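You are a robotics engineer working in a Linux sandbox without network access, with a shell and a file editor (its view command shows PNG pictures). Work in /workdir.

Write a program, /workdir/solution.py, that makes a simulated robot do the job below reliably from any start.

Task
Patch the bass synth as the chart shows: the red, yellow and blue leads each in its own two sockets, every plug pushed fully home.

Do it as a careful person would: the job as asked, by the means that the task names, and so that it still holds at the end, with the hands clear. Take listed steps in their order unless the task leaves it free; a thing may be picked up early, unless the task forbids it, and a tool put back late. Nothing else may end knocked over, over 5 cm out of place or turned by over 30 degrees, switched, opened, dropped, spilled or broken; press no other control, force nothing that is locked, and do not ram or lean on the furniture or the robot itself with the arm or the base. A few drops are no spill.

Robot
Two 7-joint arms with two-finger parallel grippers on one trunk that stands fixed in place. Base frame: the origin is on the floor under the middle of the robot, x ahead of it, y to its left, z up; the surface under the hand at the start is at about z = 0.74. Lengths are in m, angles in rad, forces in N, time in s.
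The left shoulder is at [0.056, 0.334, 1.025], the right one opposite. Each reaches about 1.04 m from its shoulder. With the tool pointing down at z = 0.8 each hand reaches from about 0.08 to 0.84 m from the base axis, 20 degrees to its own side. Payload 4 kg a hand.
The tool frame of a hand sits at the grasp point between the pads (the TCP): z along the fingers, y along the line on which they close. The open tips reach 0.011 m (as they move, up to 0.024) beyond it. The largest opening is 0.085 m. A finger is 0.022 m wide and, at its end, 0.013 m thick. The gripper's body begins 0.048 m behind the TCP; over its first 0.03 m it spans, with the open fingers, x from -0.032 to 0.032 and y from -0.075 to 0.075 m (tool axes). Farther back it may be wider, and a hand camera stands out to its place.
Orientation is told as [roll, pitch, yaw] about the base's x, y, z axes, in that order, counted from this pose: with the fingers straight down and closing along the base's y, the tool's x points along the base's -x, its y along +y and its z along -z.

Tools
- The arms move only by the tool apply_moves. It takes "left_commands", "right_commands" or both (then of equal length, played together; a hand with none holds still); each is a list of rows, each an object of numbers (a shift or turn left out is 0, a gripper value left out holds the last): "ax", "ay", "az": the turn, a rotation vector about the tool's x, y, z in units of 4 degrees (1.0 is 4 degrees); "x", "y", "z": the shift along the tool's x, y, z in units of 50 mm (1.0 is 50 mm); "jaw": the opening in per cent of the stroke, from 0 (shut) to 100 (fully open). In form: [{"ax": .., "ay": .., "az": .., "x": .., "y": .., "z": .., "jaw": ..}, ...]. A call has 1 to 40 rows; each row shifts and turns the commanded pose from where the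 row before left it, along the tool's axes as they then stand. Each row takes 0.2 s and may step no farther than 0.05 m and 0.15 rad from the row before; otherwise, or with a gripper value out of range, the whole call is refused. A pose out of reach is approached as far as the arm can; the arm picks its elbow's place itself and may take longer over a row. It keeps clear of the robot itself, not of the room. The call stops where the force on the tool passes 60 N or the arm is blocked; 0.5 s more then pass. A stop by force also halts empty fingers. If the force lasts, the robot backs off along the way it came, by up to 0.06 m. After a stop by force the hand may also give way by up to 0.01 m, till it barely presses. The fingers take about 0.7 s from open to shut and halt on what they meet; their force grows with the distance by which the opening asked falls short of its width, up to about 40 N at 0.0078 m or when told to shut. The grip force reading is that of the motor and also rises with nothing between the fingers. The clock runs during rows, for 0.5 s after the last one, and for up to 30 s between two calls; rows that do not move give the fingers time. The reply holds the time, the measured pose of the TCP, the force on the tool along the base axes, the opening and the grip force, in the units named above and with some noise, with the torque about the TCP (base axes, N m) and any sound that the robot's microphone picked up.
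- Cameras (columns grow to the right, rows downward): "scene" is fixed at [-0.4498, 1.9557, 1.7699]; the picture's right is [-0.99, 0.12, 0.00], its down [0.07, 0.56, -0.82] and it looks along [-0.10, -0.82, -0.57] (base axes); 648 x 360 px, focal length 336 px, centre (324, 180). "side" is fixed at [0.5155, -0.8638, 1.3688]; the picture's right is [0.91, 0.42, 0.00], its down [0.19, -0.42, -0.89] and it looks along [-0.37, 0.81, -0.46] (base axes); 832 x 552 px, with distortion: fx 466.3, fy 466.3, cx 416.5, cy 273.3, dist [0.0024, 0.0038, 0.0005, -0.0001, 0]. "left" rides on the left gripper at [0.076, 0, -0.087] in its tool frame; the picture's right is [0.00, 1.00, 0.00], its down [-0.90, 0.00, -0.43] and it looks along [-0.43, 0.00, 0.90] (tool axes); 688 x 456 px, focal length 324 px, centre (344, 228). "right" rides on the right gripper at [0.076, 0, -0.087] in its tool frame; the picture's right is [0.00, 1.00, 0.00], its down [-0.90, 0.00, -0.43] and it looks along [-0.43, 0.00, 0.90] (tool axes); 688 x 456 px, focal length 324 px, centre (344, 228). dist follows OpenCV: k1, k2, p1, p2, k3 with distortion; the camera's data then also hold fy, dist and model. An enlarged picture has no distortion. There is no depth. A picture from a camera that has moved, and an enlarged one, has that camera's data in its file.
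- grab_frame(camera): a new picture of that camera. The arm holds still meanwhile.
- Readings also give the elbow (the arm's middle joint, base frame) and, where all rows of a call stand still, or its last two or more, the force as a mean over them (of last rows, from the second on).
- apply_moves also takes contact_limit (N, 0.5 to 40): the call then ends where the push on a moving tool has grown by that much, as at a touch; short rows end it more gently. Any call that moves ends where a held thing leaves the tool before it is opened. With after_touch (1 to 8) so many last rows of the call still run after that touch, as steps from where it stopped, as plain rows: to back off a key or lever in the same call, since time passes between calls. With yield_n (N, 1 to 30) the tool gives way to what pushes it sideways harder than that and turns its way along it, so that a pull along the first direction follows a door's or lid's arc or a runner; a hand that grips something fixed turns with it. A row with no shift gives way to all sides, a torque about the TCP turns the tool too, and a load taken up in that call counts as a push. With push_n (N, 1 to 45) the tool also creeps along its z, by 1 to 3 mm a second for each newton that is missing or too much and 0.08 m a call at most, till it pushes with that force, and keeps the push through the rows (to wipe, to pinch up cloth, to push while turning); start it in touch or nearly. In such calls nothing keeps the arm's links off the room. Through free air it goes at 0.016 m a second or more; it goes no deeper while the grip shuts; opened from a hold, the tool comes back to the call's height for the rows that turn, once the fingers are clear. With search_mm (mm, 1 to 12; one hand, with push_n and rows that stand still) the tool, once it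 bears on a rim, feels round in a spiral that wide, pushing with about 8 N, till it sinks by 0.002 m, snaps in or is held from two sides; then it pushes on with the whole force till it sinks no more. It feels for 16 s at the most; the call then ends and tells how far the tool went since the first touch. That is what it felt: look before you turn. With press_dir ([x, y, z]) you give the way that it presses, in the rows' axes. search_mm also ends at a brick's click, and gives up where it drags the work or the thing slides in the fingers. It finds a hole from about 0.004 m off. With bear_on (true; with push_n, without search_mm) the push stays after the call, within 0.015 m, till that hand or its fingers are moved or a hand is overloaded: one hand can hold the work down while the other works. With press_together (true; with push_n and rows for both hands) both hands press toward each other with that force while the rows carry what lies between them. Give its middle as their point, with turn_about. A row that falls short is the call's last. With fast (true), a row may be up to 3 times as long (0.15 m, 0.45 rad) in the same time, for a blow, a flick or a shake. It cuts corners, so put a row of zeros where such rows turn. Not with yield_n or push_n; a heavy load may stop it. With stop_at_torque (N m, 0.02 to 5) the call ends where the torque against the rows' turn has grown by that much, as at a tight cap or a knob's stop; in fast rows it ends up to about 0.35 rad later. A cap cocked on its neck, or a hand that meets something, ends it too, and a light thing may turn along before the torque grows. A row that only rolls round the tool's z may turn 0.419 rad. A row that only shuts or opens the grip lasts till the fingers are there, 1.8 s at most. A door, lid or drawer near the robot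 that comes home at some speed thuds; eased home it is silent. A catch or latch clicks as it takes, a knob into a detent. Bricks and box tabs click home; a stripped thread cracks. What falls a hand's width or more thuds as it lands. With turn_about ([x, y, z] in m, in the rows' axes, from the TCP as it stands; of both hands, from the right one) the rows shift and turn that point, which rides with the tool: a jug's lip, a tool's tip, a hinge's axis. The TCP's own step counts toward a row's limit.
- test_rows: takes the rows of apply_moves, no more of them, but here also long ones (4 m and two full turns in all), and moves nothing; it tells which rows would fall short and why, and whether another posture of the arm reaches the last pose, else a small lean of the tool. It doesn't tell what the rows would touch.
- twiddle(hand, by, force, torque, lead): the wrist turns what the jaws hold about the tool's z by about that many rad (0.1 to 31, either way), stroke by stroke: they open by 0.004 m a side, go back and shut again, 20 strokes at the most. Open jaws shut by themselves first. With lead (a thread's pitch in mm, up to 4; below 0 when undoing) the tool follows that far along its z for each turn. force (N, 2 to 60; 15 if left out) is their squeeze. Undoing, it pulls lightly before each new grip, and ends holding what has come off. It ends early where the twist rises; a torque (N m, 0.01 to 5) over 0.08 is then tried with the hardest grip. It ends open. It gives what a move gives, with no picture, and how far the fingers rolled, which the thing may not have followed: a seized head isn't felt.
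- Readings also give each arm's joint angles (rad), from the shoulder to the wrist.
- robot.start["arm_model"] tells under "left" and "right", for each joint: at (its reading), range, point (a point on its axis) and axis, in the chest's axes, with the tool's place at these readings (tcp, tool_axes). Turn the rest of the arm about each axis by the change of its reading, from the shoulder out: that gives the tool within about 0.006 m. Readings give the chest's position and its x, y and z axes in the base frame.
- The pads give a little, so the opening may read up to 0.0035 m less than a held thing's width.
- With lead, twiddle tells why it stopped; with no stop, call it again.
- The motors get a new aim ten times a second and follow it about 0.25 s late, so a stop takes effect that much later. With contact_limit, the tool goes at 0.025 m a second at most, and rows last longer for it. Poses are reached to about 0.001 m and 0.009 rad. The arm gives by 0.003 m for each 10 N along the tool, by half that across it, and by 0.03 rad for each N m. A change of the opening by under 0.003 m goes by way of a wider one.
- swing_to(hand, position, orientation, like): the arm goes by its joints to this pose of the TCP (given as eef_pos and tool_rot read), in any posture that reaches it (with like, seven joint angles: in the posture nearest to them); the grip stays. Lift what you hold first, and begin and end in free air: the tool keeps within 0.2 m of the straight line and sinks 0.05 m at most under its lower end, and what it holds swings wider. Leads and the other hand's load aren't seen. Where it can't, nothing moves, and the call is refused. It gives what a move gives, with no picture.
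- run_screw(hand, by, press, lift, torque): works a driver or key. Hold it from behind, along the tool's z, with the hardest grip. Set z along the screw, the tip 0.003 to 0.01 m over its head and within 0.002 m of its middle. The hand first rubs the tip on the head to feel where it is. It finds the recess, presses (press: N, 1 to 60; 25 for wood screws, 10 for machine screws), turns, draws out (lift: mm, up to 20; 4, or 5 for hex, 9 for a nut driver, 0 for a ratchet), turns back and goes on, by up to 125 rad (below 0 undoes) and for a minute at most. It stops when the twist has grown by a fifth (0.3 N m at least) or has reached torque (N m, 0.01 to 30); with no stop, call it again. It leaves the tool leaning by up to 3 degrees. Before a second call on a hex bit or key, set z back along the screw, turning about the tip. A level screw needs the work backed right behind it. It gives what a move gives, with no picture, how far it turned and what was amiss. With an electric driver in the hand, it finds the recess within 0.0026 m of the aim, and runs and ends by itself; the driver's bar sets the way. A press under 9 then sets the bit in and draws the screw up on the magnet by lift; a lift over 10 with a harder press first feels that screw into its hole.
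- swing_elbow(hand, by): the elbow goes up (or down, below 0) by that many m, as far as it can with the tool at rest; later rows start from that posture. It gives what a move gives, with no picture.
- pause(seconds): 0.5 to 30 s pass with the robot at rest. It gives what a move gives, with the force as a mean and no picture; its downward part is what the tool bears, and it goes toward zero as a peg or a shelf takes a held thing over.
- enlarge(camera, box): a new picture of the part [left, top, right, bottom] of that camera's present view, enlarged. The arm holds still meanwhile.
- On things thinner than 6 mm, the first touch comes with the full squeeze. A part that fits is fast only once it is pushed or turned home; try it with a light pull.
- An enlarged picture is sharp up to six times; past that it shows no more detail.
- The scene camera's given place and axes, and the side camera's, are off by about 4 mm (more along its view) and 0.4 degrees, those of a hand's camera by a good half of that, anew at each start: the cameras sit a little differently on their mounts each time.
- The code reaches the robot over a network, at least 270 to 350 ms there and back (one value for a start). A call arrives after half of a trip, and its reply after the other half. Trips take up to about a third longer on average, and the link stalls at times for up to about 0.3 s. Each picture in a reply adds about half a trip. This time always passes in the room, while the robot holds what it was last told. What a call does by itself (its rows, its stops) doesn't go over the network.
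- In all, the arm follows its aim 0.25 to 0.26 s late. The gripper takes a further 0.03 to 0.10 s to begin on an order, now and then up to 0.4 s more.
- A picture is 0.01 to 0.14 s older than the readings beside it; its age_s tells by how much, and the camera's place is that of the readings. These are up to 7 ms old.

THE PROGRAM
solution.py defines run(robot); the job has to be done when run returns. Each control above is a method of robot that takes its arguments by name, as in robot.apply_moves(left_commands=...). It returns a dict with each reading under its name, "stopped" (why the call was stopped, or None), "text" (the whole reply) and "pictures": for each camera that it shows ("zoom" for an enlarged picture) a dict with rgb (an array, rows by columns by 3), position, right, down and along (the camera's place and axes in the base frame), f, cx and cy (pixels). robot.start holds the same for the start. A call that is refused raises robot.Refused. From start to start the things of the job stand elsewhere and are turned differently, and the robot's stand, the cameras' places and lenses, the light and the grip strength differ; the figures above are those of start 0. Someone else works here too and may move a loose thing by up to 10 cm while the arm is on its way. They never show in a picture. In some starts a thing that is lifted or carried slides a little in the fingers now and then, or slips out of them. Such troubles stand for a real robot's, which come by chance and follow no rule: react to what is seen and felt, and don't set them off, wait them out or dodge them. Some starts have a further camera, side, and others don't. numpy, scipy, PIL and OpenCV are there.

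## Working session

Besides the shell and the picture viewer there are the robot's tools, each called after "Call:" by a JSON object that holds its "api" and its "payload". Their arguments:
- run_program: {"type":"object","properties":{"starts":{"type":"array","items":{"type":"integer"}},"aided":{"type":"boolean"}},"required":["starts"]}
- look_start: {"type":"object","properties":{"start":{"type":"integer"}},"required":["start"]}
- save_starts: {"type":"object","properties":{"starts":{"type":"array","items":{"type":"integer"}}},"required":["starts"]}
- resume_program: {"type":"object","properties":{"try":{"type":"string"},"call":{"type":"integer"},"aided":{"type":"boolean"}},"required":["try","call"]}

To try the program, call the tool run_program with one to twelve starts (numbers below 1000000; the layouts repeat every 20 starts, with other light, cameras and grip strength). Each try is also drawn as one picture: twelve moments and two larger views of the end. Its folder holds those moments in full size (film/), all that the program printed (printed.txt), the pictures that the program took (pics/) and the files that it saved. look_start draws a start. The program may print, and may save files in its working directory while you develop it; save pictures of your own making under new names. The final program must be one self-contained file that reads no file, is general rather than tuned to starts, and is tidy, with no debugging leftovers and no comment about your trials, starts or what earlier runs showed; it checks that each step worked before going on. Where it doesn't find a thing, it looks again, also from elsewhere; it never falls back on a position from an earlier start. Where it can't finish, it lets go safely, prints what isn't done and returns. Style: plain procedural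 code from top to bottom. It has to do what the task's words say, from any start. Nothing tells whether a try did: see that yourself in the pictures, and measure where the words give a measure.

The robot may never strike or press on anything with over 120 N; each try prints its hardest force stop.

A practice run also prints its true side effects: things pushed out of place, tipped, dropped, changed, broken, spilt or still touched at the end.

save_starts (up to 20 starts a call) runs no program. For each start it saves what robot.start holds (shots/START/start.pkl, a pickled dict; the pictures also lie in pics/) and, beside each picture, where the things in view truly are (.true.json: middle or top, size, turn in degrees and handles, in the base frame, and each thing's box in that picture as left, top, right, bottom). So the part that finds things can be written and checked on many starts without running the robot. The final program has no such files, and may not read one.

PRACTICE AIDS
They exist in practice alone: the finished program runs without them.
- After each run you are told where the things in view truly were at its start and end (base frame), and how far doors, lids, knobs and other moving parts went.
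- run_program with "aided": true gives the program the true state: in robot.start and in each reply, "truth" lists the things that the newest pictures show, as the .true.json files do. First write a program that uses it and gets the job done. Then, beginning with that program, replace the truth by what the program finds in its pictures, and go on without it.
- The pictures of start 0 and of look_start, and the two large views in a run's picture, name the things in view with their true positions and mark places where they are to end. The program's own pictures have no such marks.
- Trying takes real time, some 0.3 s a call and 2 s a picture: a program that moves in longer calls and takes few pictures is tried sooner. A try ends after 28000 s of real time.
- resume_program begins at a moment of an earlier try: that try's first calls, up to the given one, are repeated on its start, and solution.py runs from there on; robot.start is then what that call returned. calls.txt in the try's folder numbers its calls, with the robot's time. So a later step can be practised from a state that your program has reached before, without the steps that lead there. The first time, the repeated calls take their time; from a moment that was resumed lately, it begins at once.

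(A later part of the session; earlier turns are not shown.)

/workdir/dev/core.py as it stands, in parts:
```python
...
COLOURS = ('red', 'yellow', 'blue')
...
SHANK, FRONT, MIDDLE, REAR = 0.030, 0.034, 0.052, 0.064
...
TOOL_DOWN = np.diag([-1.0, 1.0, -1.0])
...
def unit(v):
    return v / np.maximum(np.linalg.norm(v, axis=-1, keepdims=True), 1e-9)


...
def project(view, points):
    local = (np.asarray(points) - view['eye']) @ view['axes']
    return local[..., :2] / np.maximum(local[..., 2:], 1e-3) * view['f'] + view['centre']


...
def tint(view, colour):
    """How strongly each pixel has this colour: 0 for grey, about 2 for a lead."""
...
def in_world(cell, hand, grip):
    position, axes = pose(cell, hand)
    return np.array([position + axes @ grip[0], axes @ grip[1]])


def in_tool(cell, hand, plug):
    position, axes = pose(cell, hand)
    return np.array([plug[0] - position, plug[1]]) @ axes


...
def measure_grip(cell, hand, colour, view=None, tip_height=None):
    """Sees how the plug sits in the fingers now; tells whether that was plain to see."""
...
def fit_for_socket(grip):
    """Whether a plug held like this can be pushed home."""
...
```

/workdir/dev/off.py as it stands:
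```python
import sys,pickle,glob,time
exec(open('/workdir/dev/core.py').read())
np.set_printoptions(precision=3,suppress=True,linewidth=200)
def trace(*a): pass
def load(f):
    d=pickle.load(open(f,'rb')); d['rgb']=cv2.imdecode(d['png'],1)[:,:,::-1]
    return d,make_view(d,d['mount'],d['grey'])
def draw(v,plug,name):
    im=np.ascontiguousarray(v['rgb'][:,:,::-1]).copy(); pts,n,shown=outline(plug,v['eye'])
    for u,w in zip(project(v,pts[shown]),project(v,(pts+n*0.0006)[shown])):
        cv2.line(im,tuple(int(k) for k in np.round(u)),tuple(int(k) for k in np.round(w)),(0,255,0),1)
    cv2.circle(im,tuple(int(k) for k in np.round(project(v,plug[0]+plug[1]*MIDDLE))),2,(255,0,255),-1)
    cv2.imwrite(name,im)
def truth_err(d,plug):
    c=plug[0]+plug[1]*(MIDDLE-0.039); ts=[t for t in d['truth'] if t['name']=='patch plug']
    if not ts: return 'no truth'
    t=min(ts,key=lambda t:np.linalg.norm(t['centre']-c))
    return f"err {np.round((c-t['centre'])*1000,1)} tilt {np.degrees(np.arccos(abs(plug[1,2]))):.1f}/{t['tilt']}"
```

```bash
cd /workdir; cat > dev/seg.sh <<'EOF'
#!/bin/sh
# seg.sh run pattern before after [width]
grep -m1 -B$3 -A$4 -E "$2" runs/$1/log.txt | grep -v '^  reach every' | sed -E 's/ F\[/ F[/; s/, /,/g; s/stopped in row/row/; s/the force on the tool changed by as much as was asked.*/TOUCH/' | cut -c1-${5:-230}
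EOF
echo ---2; sh dev/seg.sh 015_start2 SETBACK 16 6; echo ---17;  sh dev/seg.sh 015_start17 SETBACK 14 3; grep 'plugs blue' runs/015_start2/log.txt | cut -c1-900
```

```text
---2
~88.1 #35 glide<close_on<take L [0.4257,0.1561,0.7907] F[0.1,0.4,-0.5] o0.0243 q[-0.8,1.3,-1.3,2.1,1.2,0.7,0.4] e1.15 
~90.2 #36 shift<close_on<take L [0.425,0.1453,0.7748] F[0.2,-0.7,1.2] o0.0243 q[-0.7,1.3,-1.3,2.1,1.3,0.6,0.3] e1.13 
~92.5 #37 shift<close_on<take L [0.4253,0.1403,0.7661] F[-0.3,-0.7,0.2] o0.0243 q[-0.7,1.3,-1.3,2.1,1.4,0.6,0.3] e1.13 STOP row 7 (left hand): TOUCH
~93.6 #38 shift<close_on<take L [0.4254,0.14,0.7668] F[-0.3,-0.3,0.5] o0.0243 q[-0.7,1.3,-1.3,2.1,1.3,0.6,0.3] e1.13 
  short [0.1052,0.6815,1.0173]
~95.2 #39 set_jaw<close_on<take L [0.4254,0.1401,0.7667] F[-0.2,-0.8,-0.8] o0.0131 q[-0.7,1.3,-1.3,2.1,1.3,0.6,0.3] e1.13 
== step #39 t=95 blue held (left) unfit () seated () doubtful ()
~99.0 #40 glide<rise<hand_over L [0.4254,0.1419,0.9506] F[-0.5,0.5,-0.4] o0.0131 q[-0.8,1.1,-1.7,2.0,0.9,1.0,0.4] e1.21 
~102.9 #41 glide<hand_over<next_step L [0.3748,0.1344,1.1093] F[0.1,-0.8,0.2] o0.0131 q[-0.9,0.9,-2.1,1.8,0.6,1.2,0.4] e1.29 
~108.6 #43 set_jaw<take<hand_over R [0.4202,-0.3625,1.0367] F[0.3,0.2,0.6] o0.0234 q[-1.2,1.4,-2.1,1.7,0.6,1.6,0.9] e1.11 
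~112.9 #45 glide<sight_plug<take R [0.3737,-0.1316,0.8424] F[0.2,0.2,1.1] o0.0234 q[-1.0,1.7,-1.6,2.3,1.3,0.7,0.5] e0.98 
[v014 right sight_plug]
~115.6 #47 sight_plug<take<hand_over R [0.3739,-0.1321,0.8423] F[-0.4,0.2,0.8] o0.0234 q[-1.0,1.4,-1.3,2.3,0.9,0.4,0.8] e1.10 
~118.2 #48 glide<sight_plug<take R [0.2861,-0.1329,0.8414] F[0.0,0.1,0.2] o0.0234 q[-1.0,1.3,-1.2,2.5,1.3,0.2,0.5] e1.13 
~119.4 #49 glide<sight_plug<take R [0.2861,-0.133,0.8414] F[0.0,0.0,0.7] o0.0234 q[-1.0,1.3,-1.2,2.5,1.3,0.2,0.5] e1.13 
SETBACK blue a pose was not reached
~121.8 #50 glide<go_home<recover R [0.284,-0.1654,0.9814] F[0.6,0.7,-0.9] o0.0234 q[-1.2,1.3,-1.9,2.4,0.7,0.7,0.6] e1.14 
~124.7 #51 glide<go_home<recover R [0.4195,-0.3619,1.0363] F[-0.9,0.1,-0.4] o0.0234 q[-1.3,1.3,-2.0,1.7,0.6,1.5,1.0] e1.13 
[v015 right <genexpr>]
synth [0.5536,-0.0327,0.7981,-0.104]
== step #52 t=125 blue held (left) unfit () seated () doubtful ()
~128.0 #53 glide<hand_over<next_step L [0.3738,0.1341,1.109] F[0.4,-0.2,-0.7] o0.0131 q[-0.9,0.9,-2.1,1.8,0.6,1.2,0.4] e1.29 
---17
~254.1 #125 glide<close_on<take L [0.4091,0.0834,0.7971] F[-0.3,0.6,0.7] o0.0237 q[-0.0,1.0,-1.2,1.9,1.1,1.1,0.0] e1.25 
~256.2 #126 shift<close_on<take L [0.4099,0.0833,0.7772] F[-0.3,0.1,0.8] o0.0237 q[-0.0,1.0,-1.1,1.9,1.1,1.1,0.0] e1.24 
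~258.2 #127 shift<close_on<take L [0.4096,0.0836,0.7659] F[0.0,0.3,0.5] o0.0237 q[-0.0,1.1,-1.1,1.9,1.2,1.0,0.0] e1.23 
  short [-0.1564,0.0899,-0.4464]
~259.7 #128 set_jaw<close_on<take L [0.4097,0.0836,0.766] F[-0.3,0.0,0.6] o0.0132 q[-0.0,1.1,-1.1,1.9,1.2,1.0,-0.0] e1.24 
== step #128 t=260 blue held (left) unfit () seated (4,8) doubtful ()
~263.3 #129 glide<rise<hand_over L [0.4094,0.0834,0.9506] F[-1.1,-0.3,-0.6] o0.0132 q[-0.1,0.8,-1.4,1.7,0.8,1.4,0.2] e1.32 
~267.6 #130 glide<hand_over<next_step L [0.37,0.1307,1.1049] F[-0.8,0.1,0.1] o0.0127 q[-0.9,0.9,-2.0,1.8,0.6,1.2,0.4] e1.29 
~272.4 #132 set_jaw<take<hand_over R [0.4212,-0.3612,1.0403] F[0.8,0.0,-0.5] o0.0235 q[-1.3,1.3,-2.0,1.7,0.6,1.5,0.9] e1.13 
~276.2 #134 glide<sight_plug<take R [0.3697,-0.1336,0.8918] F[-0.2,-0.2,0.6] o0.0235 q[-1.0,1.5,-1.6,2.3,1.0,0.7,0.5] e1.05 
[v030 right sight_plug]
~278.6 #136 glide<sight_plug<take R [0.2818,-0.1329,0.8952] F[0.9,-0.4,0.7] o0.0235 q[-1.1,1.4,-1.5,2.5,1.2,0.4,0.4] e1.12 
~279.7 #137 glide<sight_plug<take R [0.2809,-0.1333,0.8964] F[0.1,-0.3,0.3] o0.0235 q[-1.1,1.4,-1.5,2.5,1.1,0.4,0.4] e1.12 
SETBACK blue a pose was not reached
~281.6 #138 glide<go_home<recover R [0.2805,-0.1661,0.9816] F[0.1,0.3,0.2] o0.0235 q[-1.2,1.4,-2.0,2.4,0.7,0.7,0.5] e1.12 
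~284.4 #139 glide<go_home<recover R [0.4216,-0.3613,1.0351] F[-0.7,-0.5,-0.6] o0.0235 q[-1.3,1.4,-2.0,1.7,0.6,1.5,0.9] e1.11 
[v031 right <genexpr>]
plugs blue ((0.730, [[0.4343, -0.1983, 0.7465], [0.035, -0.9993, -0.0116]]), (0.960, [[0.4248, 0.1268, 0.7465], [-0.0353, 0.9994, -0.0029]]), (1.000, [[0.4248, 0.1257, 0.7465], [-0.034, 0.9994, -0.0099]]), (0.990, [[0.4342, -0.2005, 0.7465], [0.0216, -0.9977, 0.0644]]), (0.730, [[0.5886, -0.4566, 0.7465], [0.9377, -0.304, -0.1684]])) options ((1.000, left, [0.4248, 0.1268, 0.7465]), (1.340, right, [0.4248, 0.1268, 0.7465]), (1.000, left, [0.4248, 0.1257, 0.7465]), (1.350, right, [0.4248, 0.1257, 0.7465]), (6.580, left, [0.4342, -0.2005, 0.7465]), (2.310, right, [0.4342, -0.2005, 0.7465]), (6.550, left, [0.5886, -0.4566, 0.7465]), (1.110, right, [0.5886, -0.4566, 0.7465]))
plugs blue ((0.940, [[0.4165, -0.0823, 0.7465], [0.8752, 0.4725, 0.1037]]), (0.960, [[0.3717, 0.0798, 0.7465], [0.7061, 0.7076, -0.0257]]), (1.000, [[0.3712, 0.083, 0.7465], [0.7537, 0.6559, -0.0421]]), (1.000, [[0.4153, -0.0825, 0.7465], [0.913, 0.4078, 0.0058]])) options ((0.770, left, [0.4165, -0.0823, 0.7465]), (1.450, right, [0.4165, -0.0823, 0.7465]), (1.160, left, [0.3717, 0.0798, 0.7465]), (2.060, right, [0.3717, 0.0798, 0.7465]), (1.180, left, [0.3712, 0.083, 0.7465]), (2.000, right, [0.3712, 0.083, 0.7465]), (0.650, left, [0.4153, -0.0825, 0.7465]), (1.540, right, [0.4153, -0.0825, 0.7465]))
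```

```bash
cd /workdir; echo ---3; sh dev/seg.sh 015_start3 SETBACK 22 8 260; echo ---4;  sh dev/seg.sh 015_start4 'find_opening<plug_in.*STOP' 12 14 260
```

```text
---3
~495.0 #292 shift<push_home<finish_plug L [0.5536,-0.0146,0.8332] F[-1.8,-0.5,9.2] o0.0133 q[-0.4,1.2,-1.1,1.9,0.0,-0.0,1.4] e1.16  heard: snap
  push 26.876 [-1.8,-0.5,9.2] True
~496.0 #293 shift<push_home<finish_plug L [0.5534,-0.0145,0.8321] F[-2.5,-0.5,10.5] o0.0133 q[-0.4,1.2,-1.1,1.9,0.0,-0.0,1.4] e1.16 
~497.0 #294 shift<relax<push_home L [0.5532,-0.0145,0.8322] F[-0.2,0.2,5.0] o0.0133 q[-0.4,1.2,-1.0,1.9,-0.0,-0.0,1.4] e1.17 
~498.0 #295 shift<relax<push_home L [0.553,-0.0142,0.8322] F[0.0,-2.2,2.6] o0.0133 q[-0.4,1.2,-1.0,1.9,-0.0,-0.0,1.4] e1.17 
~499.0 #296 shift<relax<push_home L [0.5529,-0.0141,0.8323] F[1.7,-0.2,0.9] o0.0133 q[-0.4,1.2,-1.0,1.9,-0.0,-0.0,1.4] e1.17 
~500.2 #297 set_jaw<let_go<finish_plug L [0.5518,-0.0143,0.8331] F[-0.4,-0.4,0.7] o0.0239 q[-0.4,1.2,-1.0,1.9,-0.0,-0.0,1.4] e1.17 
~502.6 #298 shift<let_go<finish_plug L [0.5428,0.0175,0.8554] F[0.4,-0.2,-0.8] o0.0239 q[-0.5,1.2,-1.1,1.9,0.0,0.0,1.4] e1.19 
[v062 left finish_plug]
 FIT seated RAMP 1.000 [[0.5583,-0.033,0.8197],[0.0044,0.0073,-1.0]] d [-0.3,-0.1,-0.3] deg 0.489 TRUE err [0.3,0.1,-0.3] tilt 0.489 1
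~505.5 #300 glide<go_home<finish_plug L [0.5354,0.0495,0.9802] F[0.0,-0.2,0.5] o0.0239 q[-0.7,0.9,-1.2,1.9,-0.1,0.3,1.2] e1.29 
~509.0 #301 glide<go_home<finish_plug L [0.4203,0.3619,1.0389] F[0.1,0.1,-0.3] o0.0239 q[-1.4,0.9,-1.4,1.7,0.1,1.3,1.6] e1.30 
~511.6 #302 go_home<finish_plug<plug_in L [0.4204,0.3617,1.0379] F[0.0,-0.1,0.0] o0.0239 q[-1.3,1.3,-1.9,1.7,0.5,1.5,1.0] e1.15 
== step #302 t=512 red held (right) unfit () seated (1,10,9,7,4) doubtful ()
way in right FILTER -5.000
~517.4 #304 glide<plug_in<next_step R [0.4951,-0.0844,0.9519] F[0.5,0.1,-0.4] o0.0128 q[0.1,0.3,-0.5,2.1,0.4,0.2,-0.3] e1.43 
~524.5 #305 glide<plug_in<next_step R [0.5008,-0.0304,0.9173] F[-0.7,-0.1,0.5] o0.0128 q[1.5,0.7,0.6,2.1,-1.5,-0.5,0.5] e1.36 
~526.1 #306 glide<find_opening<plug_in R [0.5003,-0.0312,0.893] F[-0.7,-0.3,-0.9] o0.0128 q[1.5,0.7,0.6,2.1,-1.4,-0.5,0.4] e1.34 
[v063 right look_at_socket]
  synth [-0.3271,0.5398,0.3566,1.3192] (2,3,5)
 FIT grip 0.961 [[0.5099,-0.0317,0.8845],[-0.0076,0.0031,-1.0]] d [-2.0,0.2,-0.8] deg 0.407 TRUE err [-0.2,0.3,-0.5] tilt 0.471 1 theta 55.971 slid -1.818 g 11.721 y -0.281
SETBACK red the red plug has slid in the fingers
[v064 right <genexpr>]
[v065 left <genexpr>]
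[v066 left lookouts]
~534.5 #311 glide<lookouts<find_synth L [0.4639,0.1765,1.0256] F[0.1,-0.6,0.5] o0.0239 q[-1.1,1.0,-1.8,2.0,0.7,0.6,0.4] e1.24 
[v067 left lookouts]
~538.5 #313 glide<lookouts<find_synth L [0.3457,0.1599,1.0639] F[-0.5,-0.2,-0.1] o0.0239 q[-1.0,0.9,-2.0,1.9,0.5,1.2,0.6] e1.31 
[v068 left lookouts]
~543.2 #315 glide<lookouts<find_synth L [0.4973,0.3892,1.0679] F[-0.3,0.2,-0.6] o0.0239 q[-1.1,1.0,-1.8,1.4,0.7,1.6,0.9] e1.25 
---4
[v058 left look_at_socket]
  synth [-0.4695,-0.4422,-0.9362,-1.1833] (2,4,6,11)
 FIT grip 0.978 [[0.5636,0.0026,0.8885],[-0.0068,-0.0149,-0.9999]] d [-0.4,1.0,3.0] deg 0.572 TRUE err [-0.5,1.4,2.5] tilt 0.936 0 theta 56.808 slid 1.143 g 21.846 y -0.292
~503.4 #272 glide<find_opening<plug_in L [0.5579,0.0191,0.869] F[1.0,0.0,0.4] o0.0133 q[-0.5,1.2,-1.2,1.9,0.8,0.2,0.5] e1.17 
[v059 left look_at_socket]
  synth [0.1,0.2,-0.1,-2.5] (0,2,6)
 FIT grip 0.964 [[0.5629,0.0014,0.8572],[-0.0074,0.0056,-1.0]] d [0.1,-0.1,-0.9] deg 0.337 TRUE err [-0.2,1.5,2.2] tilt 0.531 1 theta 56.911 slid 0.307 g 22.013 y -0.330
~505.9 #274 glide<settle<find_opening L [0.5588,0.0197,0.8676] F[-0.2,0.8,-0.2] o0.0133 q[-0.5,1.2,-1.2,1.9,0.8,0.1,0.6] e1.17 
~507.1 #275 glide<settle<find_opening L [0.5577,0.0192,0.8668] F[0.8,0.2,-0.3] o0.0133 q[-0.5,1.2,-1.2,1.9,0.8,0.1,0.5] e1.17 
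~508.4 #276 glide<settle<find_opening L [0.5577,0.0204,0.8658] F[0.2,-0.3,-0.1] o0.0133 q[-0.5,1.2,-1.2,1.9,0.8,0.1,0.5] e1.18 
~509.7 #277 glide<settle<find_opening L [0.5586,0.0191,0.8666] F[-0.4,-0.3,0.2] o0.0133 q[-0.5,1.2,-1.2,1.9,0.8,0.1,0.6] e1.16 
  tip-hole [0.5,-0.7,5.2]
~511.9 #278 shift<find_opening<plug_in L [0.5578,0.0183,0.8617] F[-0.2,-0.4,-0.3] o0.0133 q[-0.5,1.2,-1.2,1.9,0.8,0.1,0.6] e1.16 STOP row 6 (left hand): TOUCH
  probe depth -0.212 [-0.2,-0.4,-0.3]
[v060 left look_at_socket]
  synth [-0.0035,-0.0971,0.2115,-0.1822] (0,2,6)
 FIT grip 0.977 [[0.5632,0.0003,0.8498],[-0.0037,0.0045,-1.0]] d [0.3,-0.2,0.0] deg 0.476 TRUE err [-0.8,0.4,0.8] tilt 0.333 1 theta 57.371 slid 0.292 g 22.368 y -0.573
~514.8 #280 shift<find_opening<plug_in L [0.5581,0.0185,0.8693] F[-0.4,0.9,0.0] o0.0133 q[-0.5,1.2,-1.2,1.9,0.8,0.1,0.6] e1.17 
~516.1 #281 glide<settle<find_opening L [0.5571,0.0195,0.8664] F[-0.8,-0.8,-0.6] o0.0133 q[-0.5,1.2,-1.2,1.9,0.8,0.1,0.5] e1.17 
~517.3 #282 glide<settle<find_opening L [0.5584,0.0205,0.8674] F[0.5,0.4,-0.1] o0.0133 q[-0.5,1.2,-1.2,1.9,0.8,0.1,0.6] e1.17 
~518.6 #283 glide<settle<find_opening L [0.558,0.019,0.8675] F[-0.5,1.5,-0.2] o0.0133 q[-0.5,1.2,-1.2,1.9,0.8,0.1,0.6] e1.17 
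~519.9 #284 glide<settle<find_opening L [0.5574,0.0195,0.8658] F[-1.1,-0.4,-0.3] o0.0133 q[-0.5,1.2,-1.2,1.9,0.8,0.1,0.6] e1.18 
  tip-hole [0.1,0.3,3.9]
~522.8 #285 shift<find_opening<plug_in L [0.557,0.0196,0.8489] F[-1.1,-0.3,2.5] o0.0133 q[-0.5,1.2,-1.1,1.9,0.9,0.1,0.6] e1.16 
  probe depth 12.922 [-1.1,-0.3,2.5]
~524.7 #286 shift<push_home<finish_plug L [0.5572,0.0196,0.844] F[-2.8,1.7,8.4] o0.0133 q[-0.5,1.3,-1.1,1.9,0.9,0.1,0.6] e1.16 
  push 17.725 [-2.8,1.7,8.4] False
```

```bash
cd /workdir; grep -E 'push |seated [A-Z]|shift<push_home' runs/015_start2/log.txt | sed -E 's/\[\[[^]]*\], \[[^]]*\]\]//; s/ o0.*//' | sed -n '/LEVEL 1/,/WOBBLE/p' | cut -c1-150 | head -40; echo; echo --3; sed -n '/plugs red/,/SETBACK/p' runs/015_start3/log.txt | grep -E 'FIT|short' | sed -E 's/\[\[[^]]*\], \[[^]]*\]\]//' | cut -c1-200; echo --6; sh dev/seg.sh 015_start6 SETBACK 9 0 200; sed -n '/SETBACK/,$p' runs/015_start6/log.txt | grep FIT | head -2
```

```text
 FIT seated LEVEL 1.000  d [0.0, 0.0, -0.3] deg 0.107 TRUE err [-0.5, -0.4, 0.1] tilt 0.107 0
 FIT seated FILTER 0.530  d [0.2, 0.0, -0.3] deg 0.648 TRUE err [0.3, 0.4, 0.1] tilt 0.648 0
 FIT seated FILTER 1.000  d [0.0, 0.0, 0.6] deg 0.541 TRUE err [-0.6, -0.7, 1.1] tilt 0.541 0

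--3
 FIT sight 1.000  TRUE err [0.3, 0.6, -0.4] tilt 89.903 90
 FIT last look 0.978  d [-0.3, -0.3, 0.4] deg 0.058 TRUE err [-0.0, 0.3, 0.1] tilt 89.847 90
  short [0.2709, 0.435, -0.0736]
 FIT sight 1.000  TRUE err [0.4, 5.7, -3.0] tilt 3.749 3
 FIT last look 1.000  d [-0.7, -4.3, 2.1] deg 0.880 TRUE err [-0.5, 1.6, -0.8] tilt 3.187 3
  short [-0.0085, 0.259, 0.4674]
 FIT grip 0.939  d [0.4, -0.8, -0.7] deg 0.041 TRUE err [0.0, -0.2, -0.7] tilt 0.192 0 theta 56.962 slid 0.193 g 23.873 y -0.363
 FIT grip 0.945  d [-0.2, -0.4, 1.0] deg 0.436 TRUE err [-0.1, 1.4, -0.3] tilt 1.508 1 theta 55.602 slid 0.341 g 14.140 y -0.224
 FIT grip 0.985  d [-0.7, 0.8, 2.7] deg 0.906 TRUE err [0.1, 0.1, 1.4] tilt 1.010 1 theta 56.095 slid 2.327 g 22.782 y 0.063
 FIT grip 0.990  d [0.0, 0.3, -0.4] deg 0.432 TRUE err [-0.4, 0.4, 1.3] tilt 0.454 0 theta 56.014 slid 1.744 g 22.463 y -0.024
 FIT grip 0.967  d [-0.5, -0.2, 0.0] deg 0.628 TRUE err [-0.6, -0.0, 2.0] tilt 0.370 1 theta 56.582 slid 2.425 g 22.569 y 0.473
 FIT seated RAMP 1.000  d [-0.3, -0.1, -0.3] deg 0.489 TRUE err [0.3, 0.1, -0.3] tilt 0.489 1
 FIT grip 0.961  d [-2.0, 0.2, -0.8] deg 0.407 TRUE err [-0.2, 0.3, -0.5] tilt 0.471 1 theta 55.971 slid -1.818 g 11.721 y -0.281
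--6
== step #65 t=147 blue held (right) unfit () seated () doubtful ()
~148.3 #66 glide<hand_over<next_step R [0.4123,-0.1232,1.108] F[0.2,0.1,-0.1] o0.013 q[-0.5,0.5,-1.5,1.5,0.4,1.4,0.7] e1.39 
~153.3 #68 set_jaw<take<hand_over L [0.4116,0.1371,0.9466] F[0.4,-0.9,0.5] o0.0241 q[-1.0,1.4,-1.7,2.1,0.8,0.8,0.6] e1.08 
~155.2 #70 glide<sight_plug<take L [0.4102,0.1325,0.9086] F[-0.3,-0.5,-0.3] o0.0236 q[-1.0,1.5,-1.6,2.1,0.9,0.7,0.6] e1.06 
[v019 left sight_plug]
~157.9 #72 glide<sight_plug<take L [0.5106,0.1334,0.9082] F[-0.2,0.0,-0.6] o0.0238 q[-0.8,1.5,-1.7,1.8,0.9,0.9,0.8] e1.04 
[v020 left sight_plug]
 FIT sight None
SETBACK blue the blue plug is not where it was expected
 FIT sight 0.993 [[0.4155, -0.0479, 0.8482], [-0.0357, 0.0732, -0.9967]] TRUE err [0.1, 0.1, -0.7] tilt 4.670 5
 FIT last look 1.000 [[0.4155, -0.048, 0.8477], [-0.0335, 0.0728, -0.9968]] d [0.0, -0.1, -0.5] deg 0.128 TRUE err [0.1, -0.1, -1.3] tilt 4.597 5
```

```bash
cd /workdir; python - <<'EOF'
import re,glob,numpy as np
for r in sorted(glob.glob('runs/01[45]_start*')):
    out=[]
    for l in open(r+'/log.txt'):
        m=re.search(r'FIT grip ([\d.-]+).* d \[(.*?)\] deg ([\d.]+) TRUE err \[(.*?)\] tilt ([\d.]+) (\d+) theta ([\d.-]+) slid ([\d.-]+) g ([\d.-]+)',l)
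        if m:
            d=np.array(eval(m[2])); e=np.array(eval(m[4]))
            if np.linalg.norm(d)>2.6 or np.linalg.norm(e)>2.2 or float(m[1])<0.8 or float(m[3])>2.5: out.append(f'   a{m[1]} d{d} {m[3]}deg err{e} th{m[7][:5]} sl{m[8][:5]} g{m[9][:4]}')
    print(r); print('\n'.join(out))
EOF
```

```text
runs/014_start0

runs/014_start19
   a0.895 d[ 0.  11.2 -1. ] 13.840deg err[-0.1  1.3 -2.7] th42.53 sl-10.4 g6.43
   a0.945 d[-0.2  0.8  1.7] 3.985deg err[-0.2 -0.6  1.2] th61.67 sl2.125 g23.0
   a0.992 d[ 0.3  0.3 -0.7] 3.295deg err[-0.4 -0.3  0.2] th58.38 sl1.682 g23.6
   a0.933 d[ 0.4 -0.8 -3. ] 0.392deg err[-0.3 -0.3 -1.4] th57.76 sl-2.03 g18.9
runs/015_start1

runs/015_start17
   a0.986 d[0.2 0.2 0.1] 0.066deg err[-0.6  0.6  2.3] th57.53 sl1.277 g18.1
runs/015_start2
   a0.986 d[-0.4 -0.7  1.7] 0.423deg err[-0.8 -1.5  2.6] th56.81 sl3.787 g22.8
   a0.995 d[0.  0.6 1.3] 0.340deg err[-1.2 -0.4  3.3] th56.09 sl4.964 g22.5
runs/015_start3
   a0.940 d[ 0.2 -0.6 -1. ] 3.072deg err[-0.5 -1.1 -1. ] th92.46 sl-0.36 g20.8
   a0.985 d[-0.7  0.8  2.7] 0.906deg err[0.1 0.1 1.4] th56.09 sl2.327 g22.7
   a0.988 d[-0.5  0.7  0.6] 0.312deg err[-0.2  0.1  2.4] th56.98 sl1.796 g17.7
   a0.986 d[0.2 0.  0.4] 0.078deg err[-0.6  1.   2.8] th57.04 sl2.257 g17.8
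runs/015_start4
   a0.944 d[0.  0.3 0.9] 3.769deg err[-0.1  1.5  2.2] th129.6 sl1.613 g21.7
   a0.883 d[ 0.9 -0.3  0.3] 0.362deg err[1.3 0.6 1.8] th57.65 sl-1.06 g16.8
   a0.978 d[-0.4  1.   3. ] 0.572deg err[-0.5  1.4  2.5] th56.80 sl1.143 g21.8
   a0.964 d[ 0.1 -0.1 -0.9] 0.337deg err[-0.2  1.5  2.2] th56.91 sl0.307 g22.0
   a0.943 d[-0.1 -0.3  0.8] 0.143deg err[-0.1  1.4  2.2] th57.79 sl-0.59 g16.7
runs/015_start5

runs/015_start6
   a0.974 d[0.5 0.2 0.9] 3.868deg err[0.9 1.1 1.8] th129.7 sl1.005 g22.1
   a0.991 d[0.  0.1 0.6] 0.206deg err[-0.6 -0.7  2.3] th57.82 sl2.802 g22.8
   a0.988 d[-0.3 -0.3 -0.4] 0.179deg err[-0.9 -0.6  2. ] th57.81 sl2.167 g22.3
   a0.918 d[-0.1  0.3  1.8] 0.280deg err[-1.2 -0.7  2.2] th56.50 sl3.277 g22.6
runs/015_start7
   a0.955 d[-0.3 -0.1  0.4] 0.366deg err[-0.5  1.4  2.5] th57.94 sl2.632 g22.0
   a0.934 d[-0.3  0.   0.4] 0.209deg err[ 0.9 -0.2  2.1] th57.65 sl2.709 g24.3
```

```bash
cd /workdir; cat > dev/moved.py <<'EOF'
import sys,pickle,glob,numpy as np
for r in sys.argv[1:]:
    seen={}; out=[]
    for f in sorted(glob.glob(r+'/v*.pkl')):
        d=pickle.load(open(f,'rb'))
        for t in d['truth']:
            c=np.array(t['centre']); n=t['name']
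            if n in('patch plug','diffuser block') or 'knob' in n or (n=='patch lead' and c[2]>0.75): continue
            L=seen.setdefault(n,[])
            if all(np.linalg.norm(c-p)>0.008 for p in L):
                if len(L)>=(3 if n=='patch lead' else 1): out.append(f"{f[-8:-4]} {d['caller']} held{len(d['held'])} {n} {c[:2]}")
                L.append(c)
    print(r,*out[:6],sep='\n   ')
EOF
python dev/moved.py runs/014* runs/015_start[1-7]; grep -E 'push |seated [A-Z]' runs/015_start2/log.txt | sed -E 's/\[\[[^]]*\], \[[^]]*\]\]//' | grep -B3 -E -m2 'seated (CUT|WOB)'
```

```text
runs/014_start0
runs/014_start19
runs/015_start1
runs/015_start2
runs/015_start3
runs/015_start4
runs/015_start5
runs/015_start6
runs/015_start7
  push 16.948 [-1.0, 0.0, 7.7] False
  push 23.881 [-0.9, 2.0, 10.0] False
  push 27.381 [-2.0, 2.2, 8.9] True
 FIT seated CUTOFF 1.000  d [-0.1, 0.0, 0.8] deg 0.255 TRUE err [0.0, 0.2, 0.1] tilt 0.255 0
  push 18.413 [-2.8, -1.5, 8.8] False
  push 24.533 [-1.5, -0.1, 9.0] False
  push 27.533 [-2.3, -0.5, 9.2] True
 FIT seated WOBBLE 0.996  d [-0.1, 0.0, 0.5] deg 0.214 TRUE err [-0.5, -0.5, 0.1] tilt 0.214 0
```

```bash
cd /workdir; cat > /tmp/bias.py <<'EOF'
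exec(open('/workdir/dev/off.py').read())
import collections
def trace_picture(*a): pass
res=collections.defaultdict(list)
def trace_fit(cell,what,views,plug,ref,hand):
    c=plug[0]+plug[1]*(MIDDLE-0.039); ts=[t for t in d['truth'] if t['name']=='patch plug']
    t=min(ts,key=lambda t:np.linalg.norm(t['centre']-c)); s=unit(views[0]['eye']-c)
    res[col,d['caller']].append((c-t['centre'])@s*1000)
for r in sorted(glob.glob('/workdir/runs/01[45]_start*')):
    cols=[l.split()[4] for l in open(r+'/log.txt') if l.startswith('== step')]
    for f in sorted(glob.glob(r+'/v*.pkl'))[:80]:
        d,v=load(f)
        if d['caller'] not in('measure_grip','look_at_socket'): continue
        h=d['hand']; P,Q=d['pose']
        cell=SimpleNamespace(reading={h+'_eef_pos':P,h+'_tool_rot':Rot.from_matrix(Q@TOOL_DOWN).as_euler('xyz')},held=dict(d['held']))
        if not fit_for_socket(cell.held[h]): continue
        e=in_world(cell,h,cell.held[h]); ts=[t for t in d['truth'] if t['name']=='patch plug']
        if not ts: continue
        c=e[0]+e[1]*(MIDDLE-0.039); t=min(ts,key=lambda t:np.linalg.norm(t['centre']-c))
        if np.linalg.norm(t['centre']-c)>0.005: continue
        e[0]+=t['centre']-c; cell.held[h]=in_tool(cell,h,e)
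        u=project(v,e[0]-e[1]*0.012).astype(int)
        col=max(COLOURS,key=lambda k:tint(v,k)[u[1]-3:u[1]+4,u[0]-3:u[0]+4].mean())
        measure_grip(cell,h,col,v)
for k in sorted(res): print(k,len(res[k]),np.round(np.mean(res[k]),2),np.round(np.std(res[k]),2))
EOF
python /tmp/bias.py
```

```text
('blue', 'look_at_socket') 32 0.07 0.63
('blue', 'measure_grip') 21 0.33 0.58
('red', 'look_at_socket') 37 0.92 0.95
('red', 'measure_grip') 18 0.62 0.67
('yellow', 'look_at_socket') 36 0.79 0.8
('yellow', 'measure_grip') 18 0.6 0.58
```

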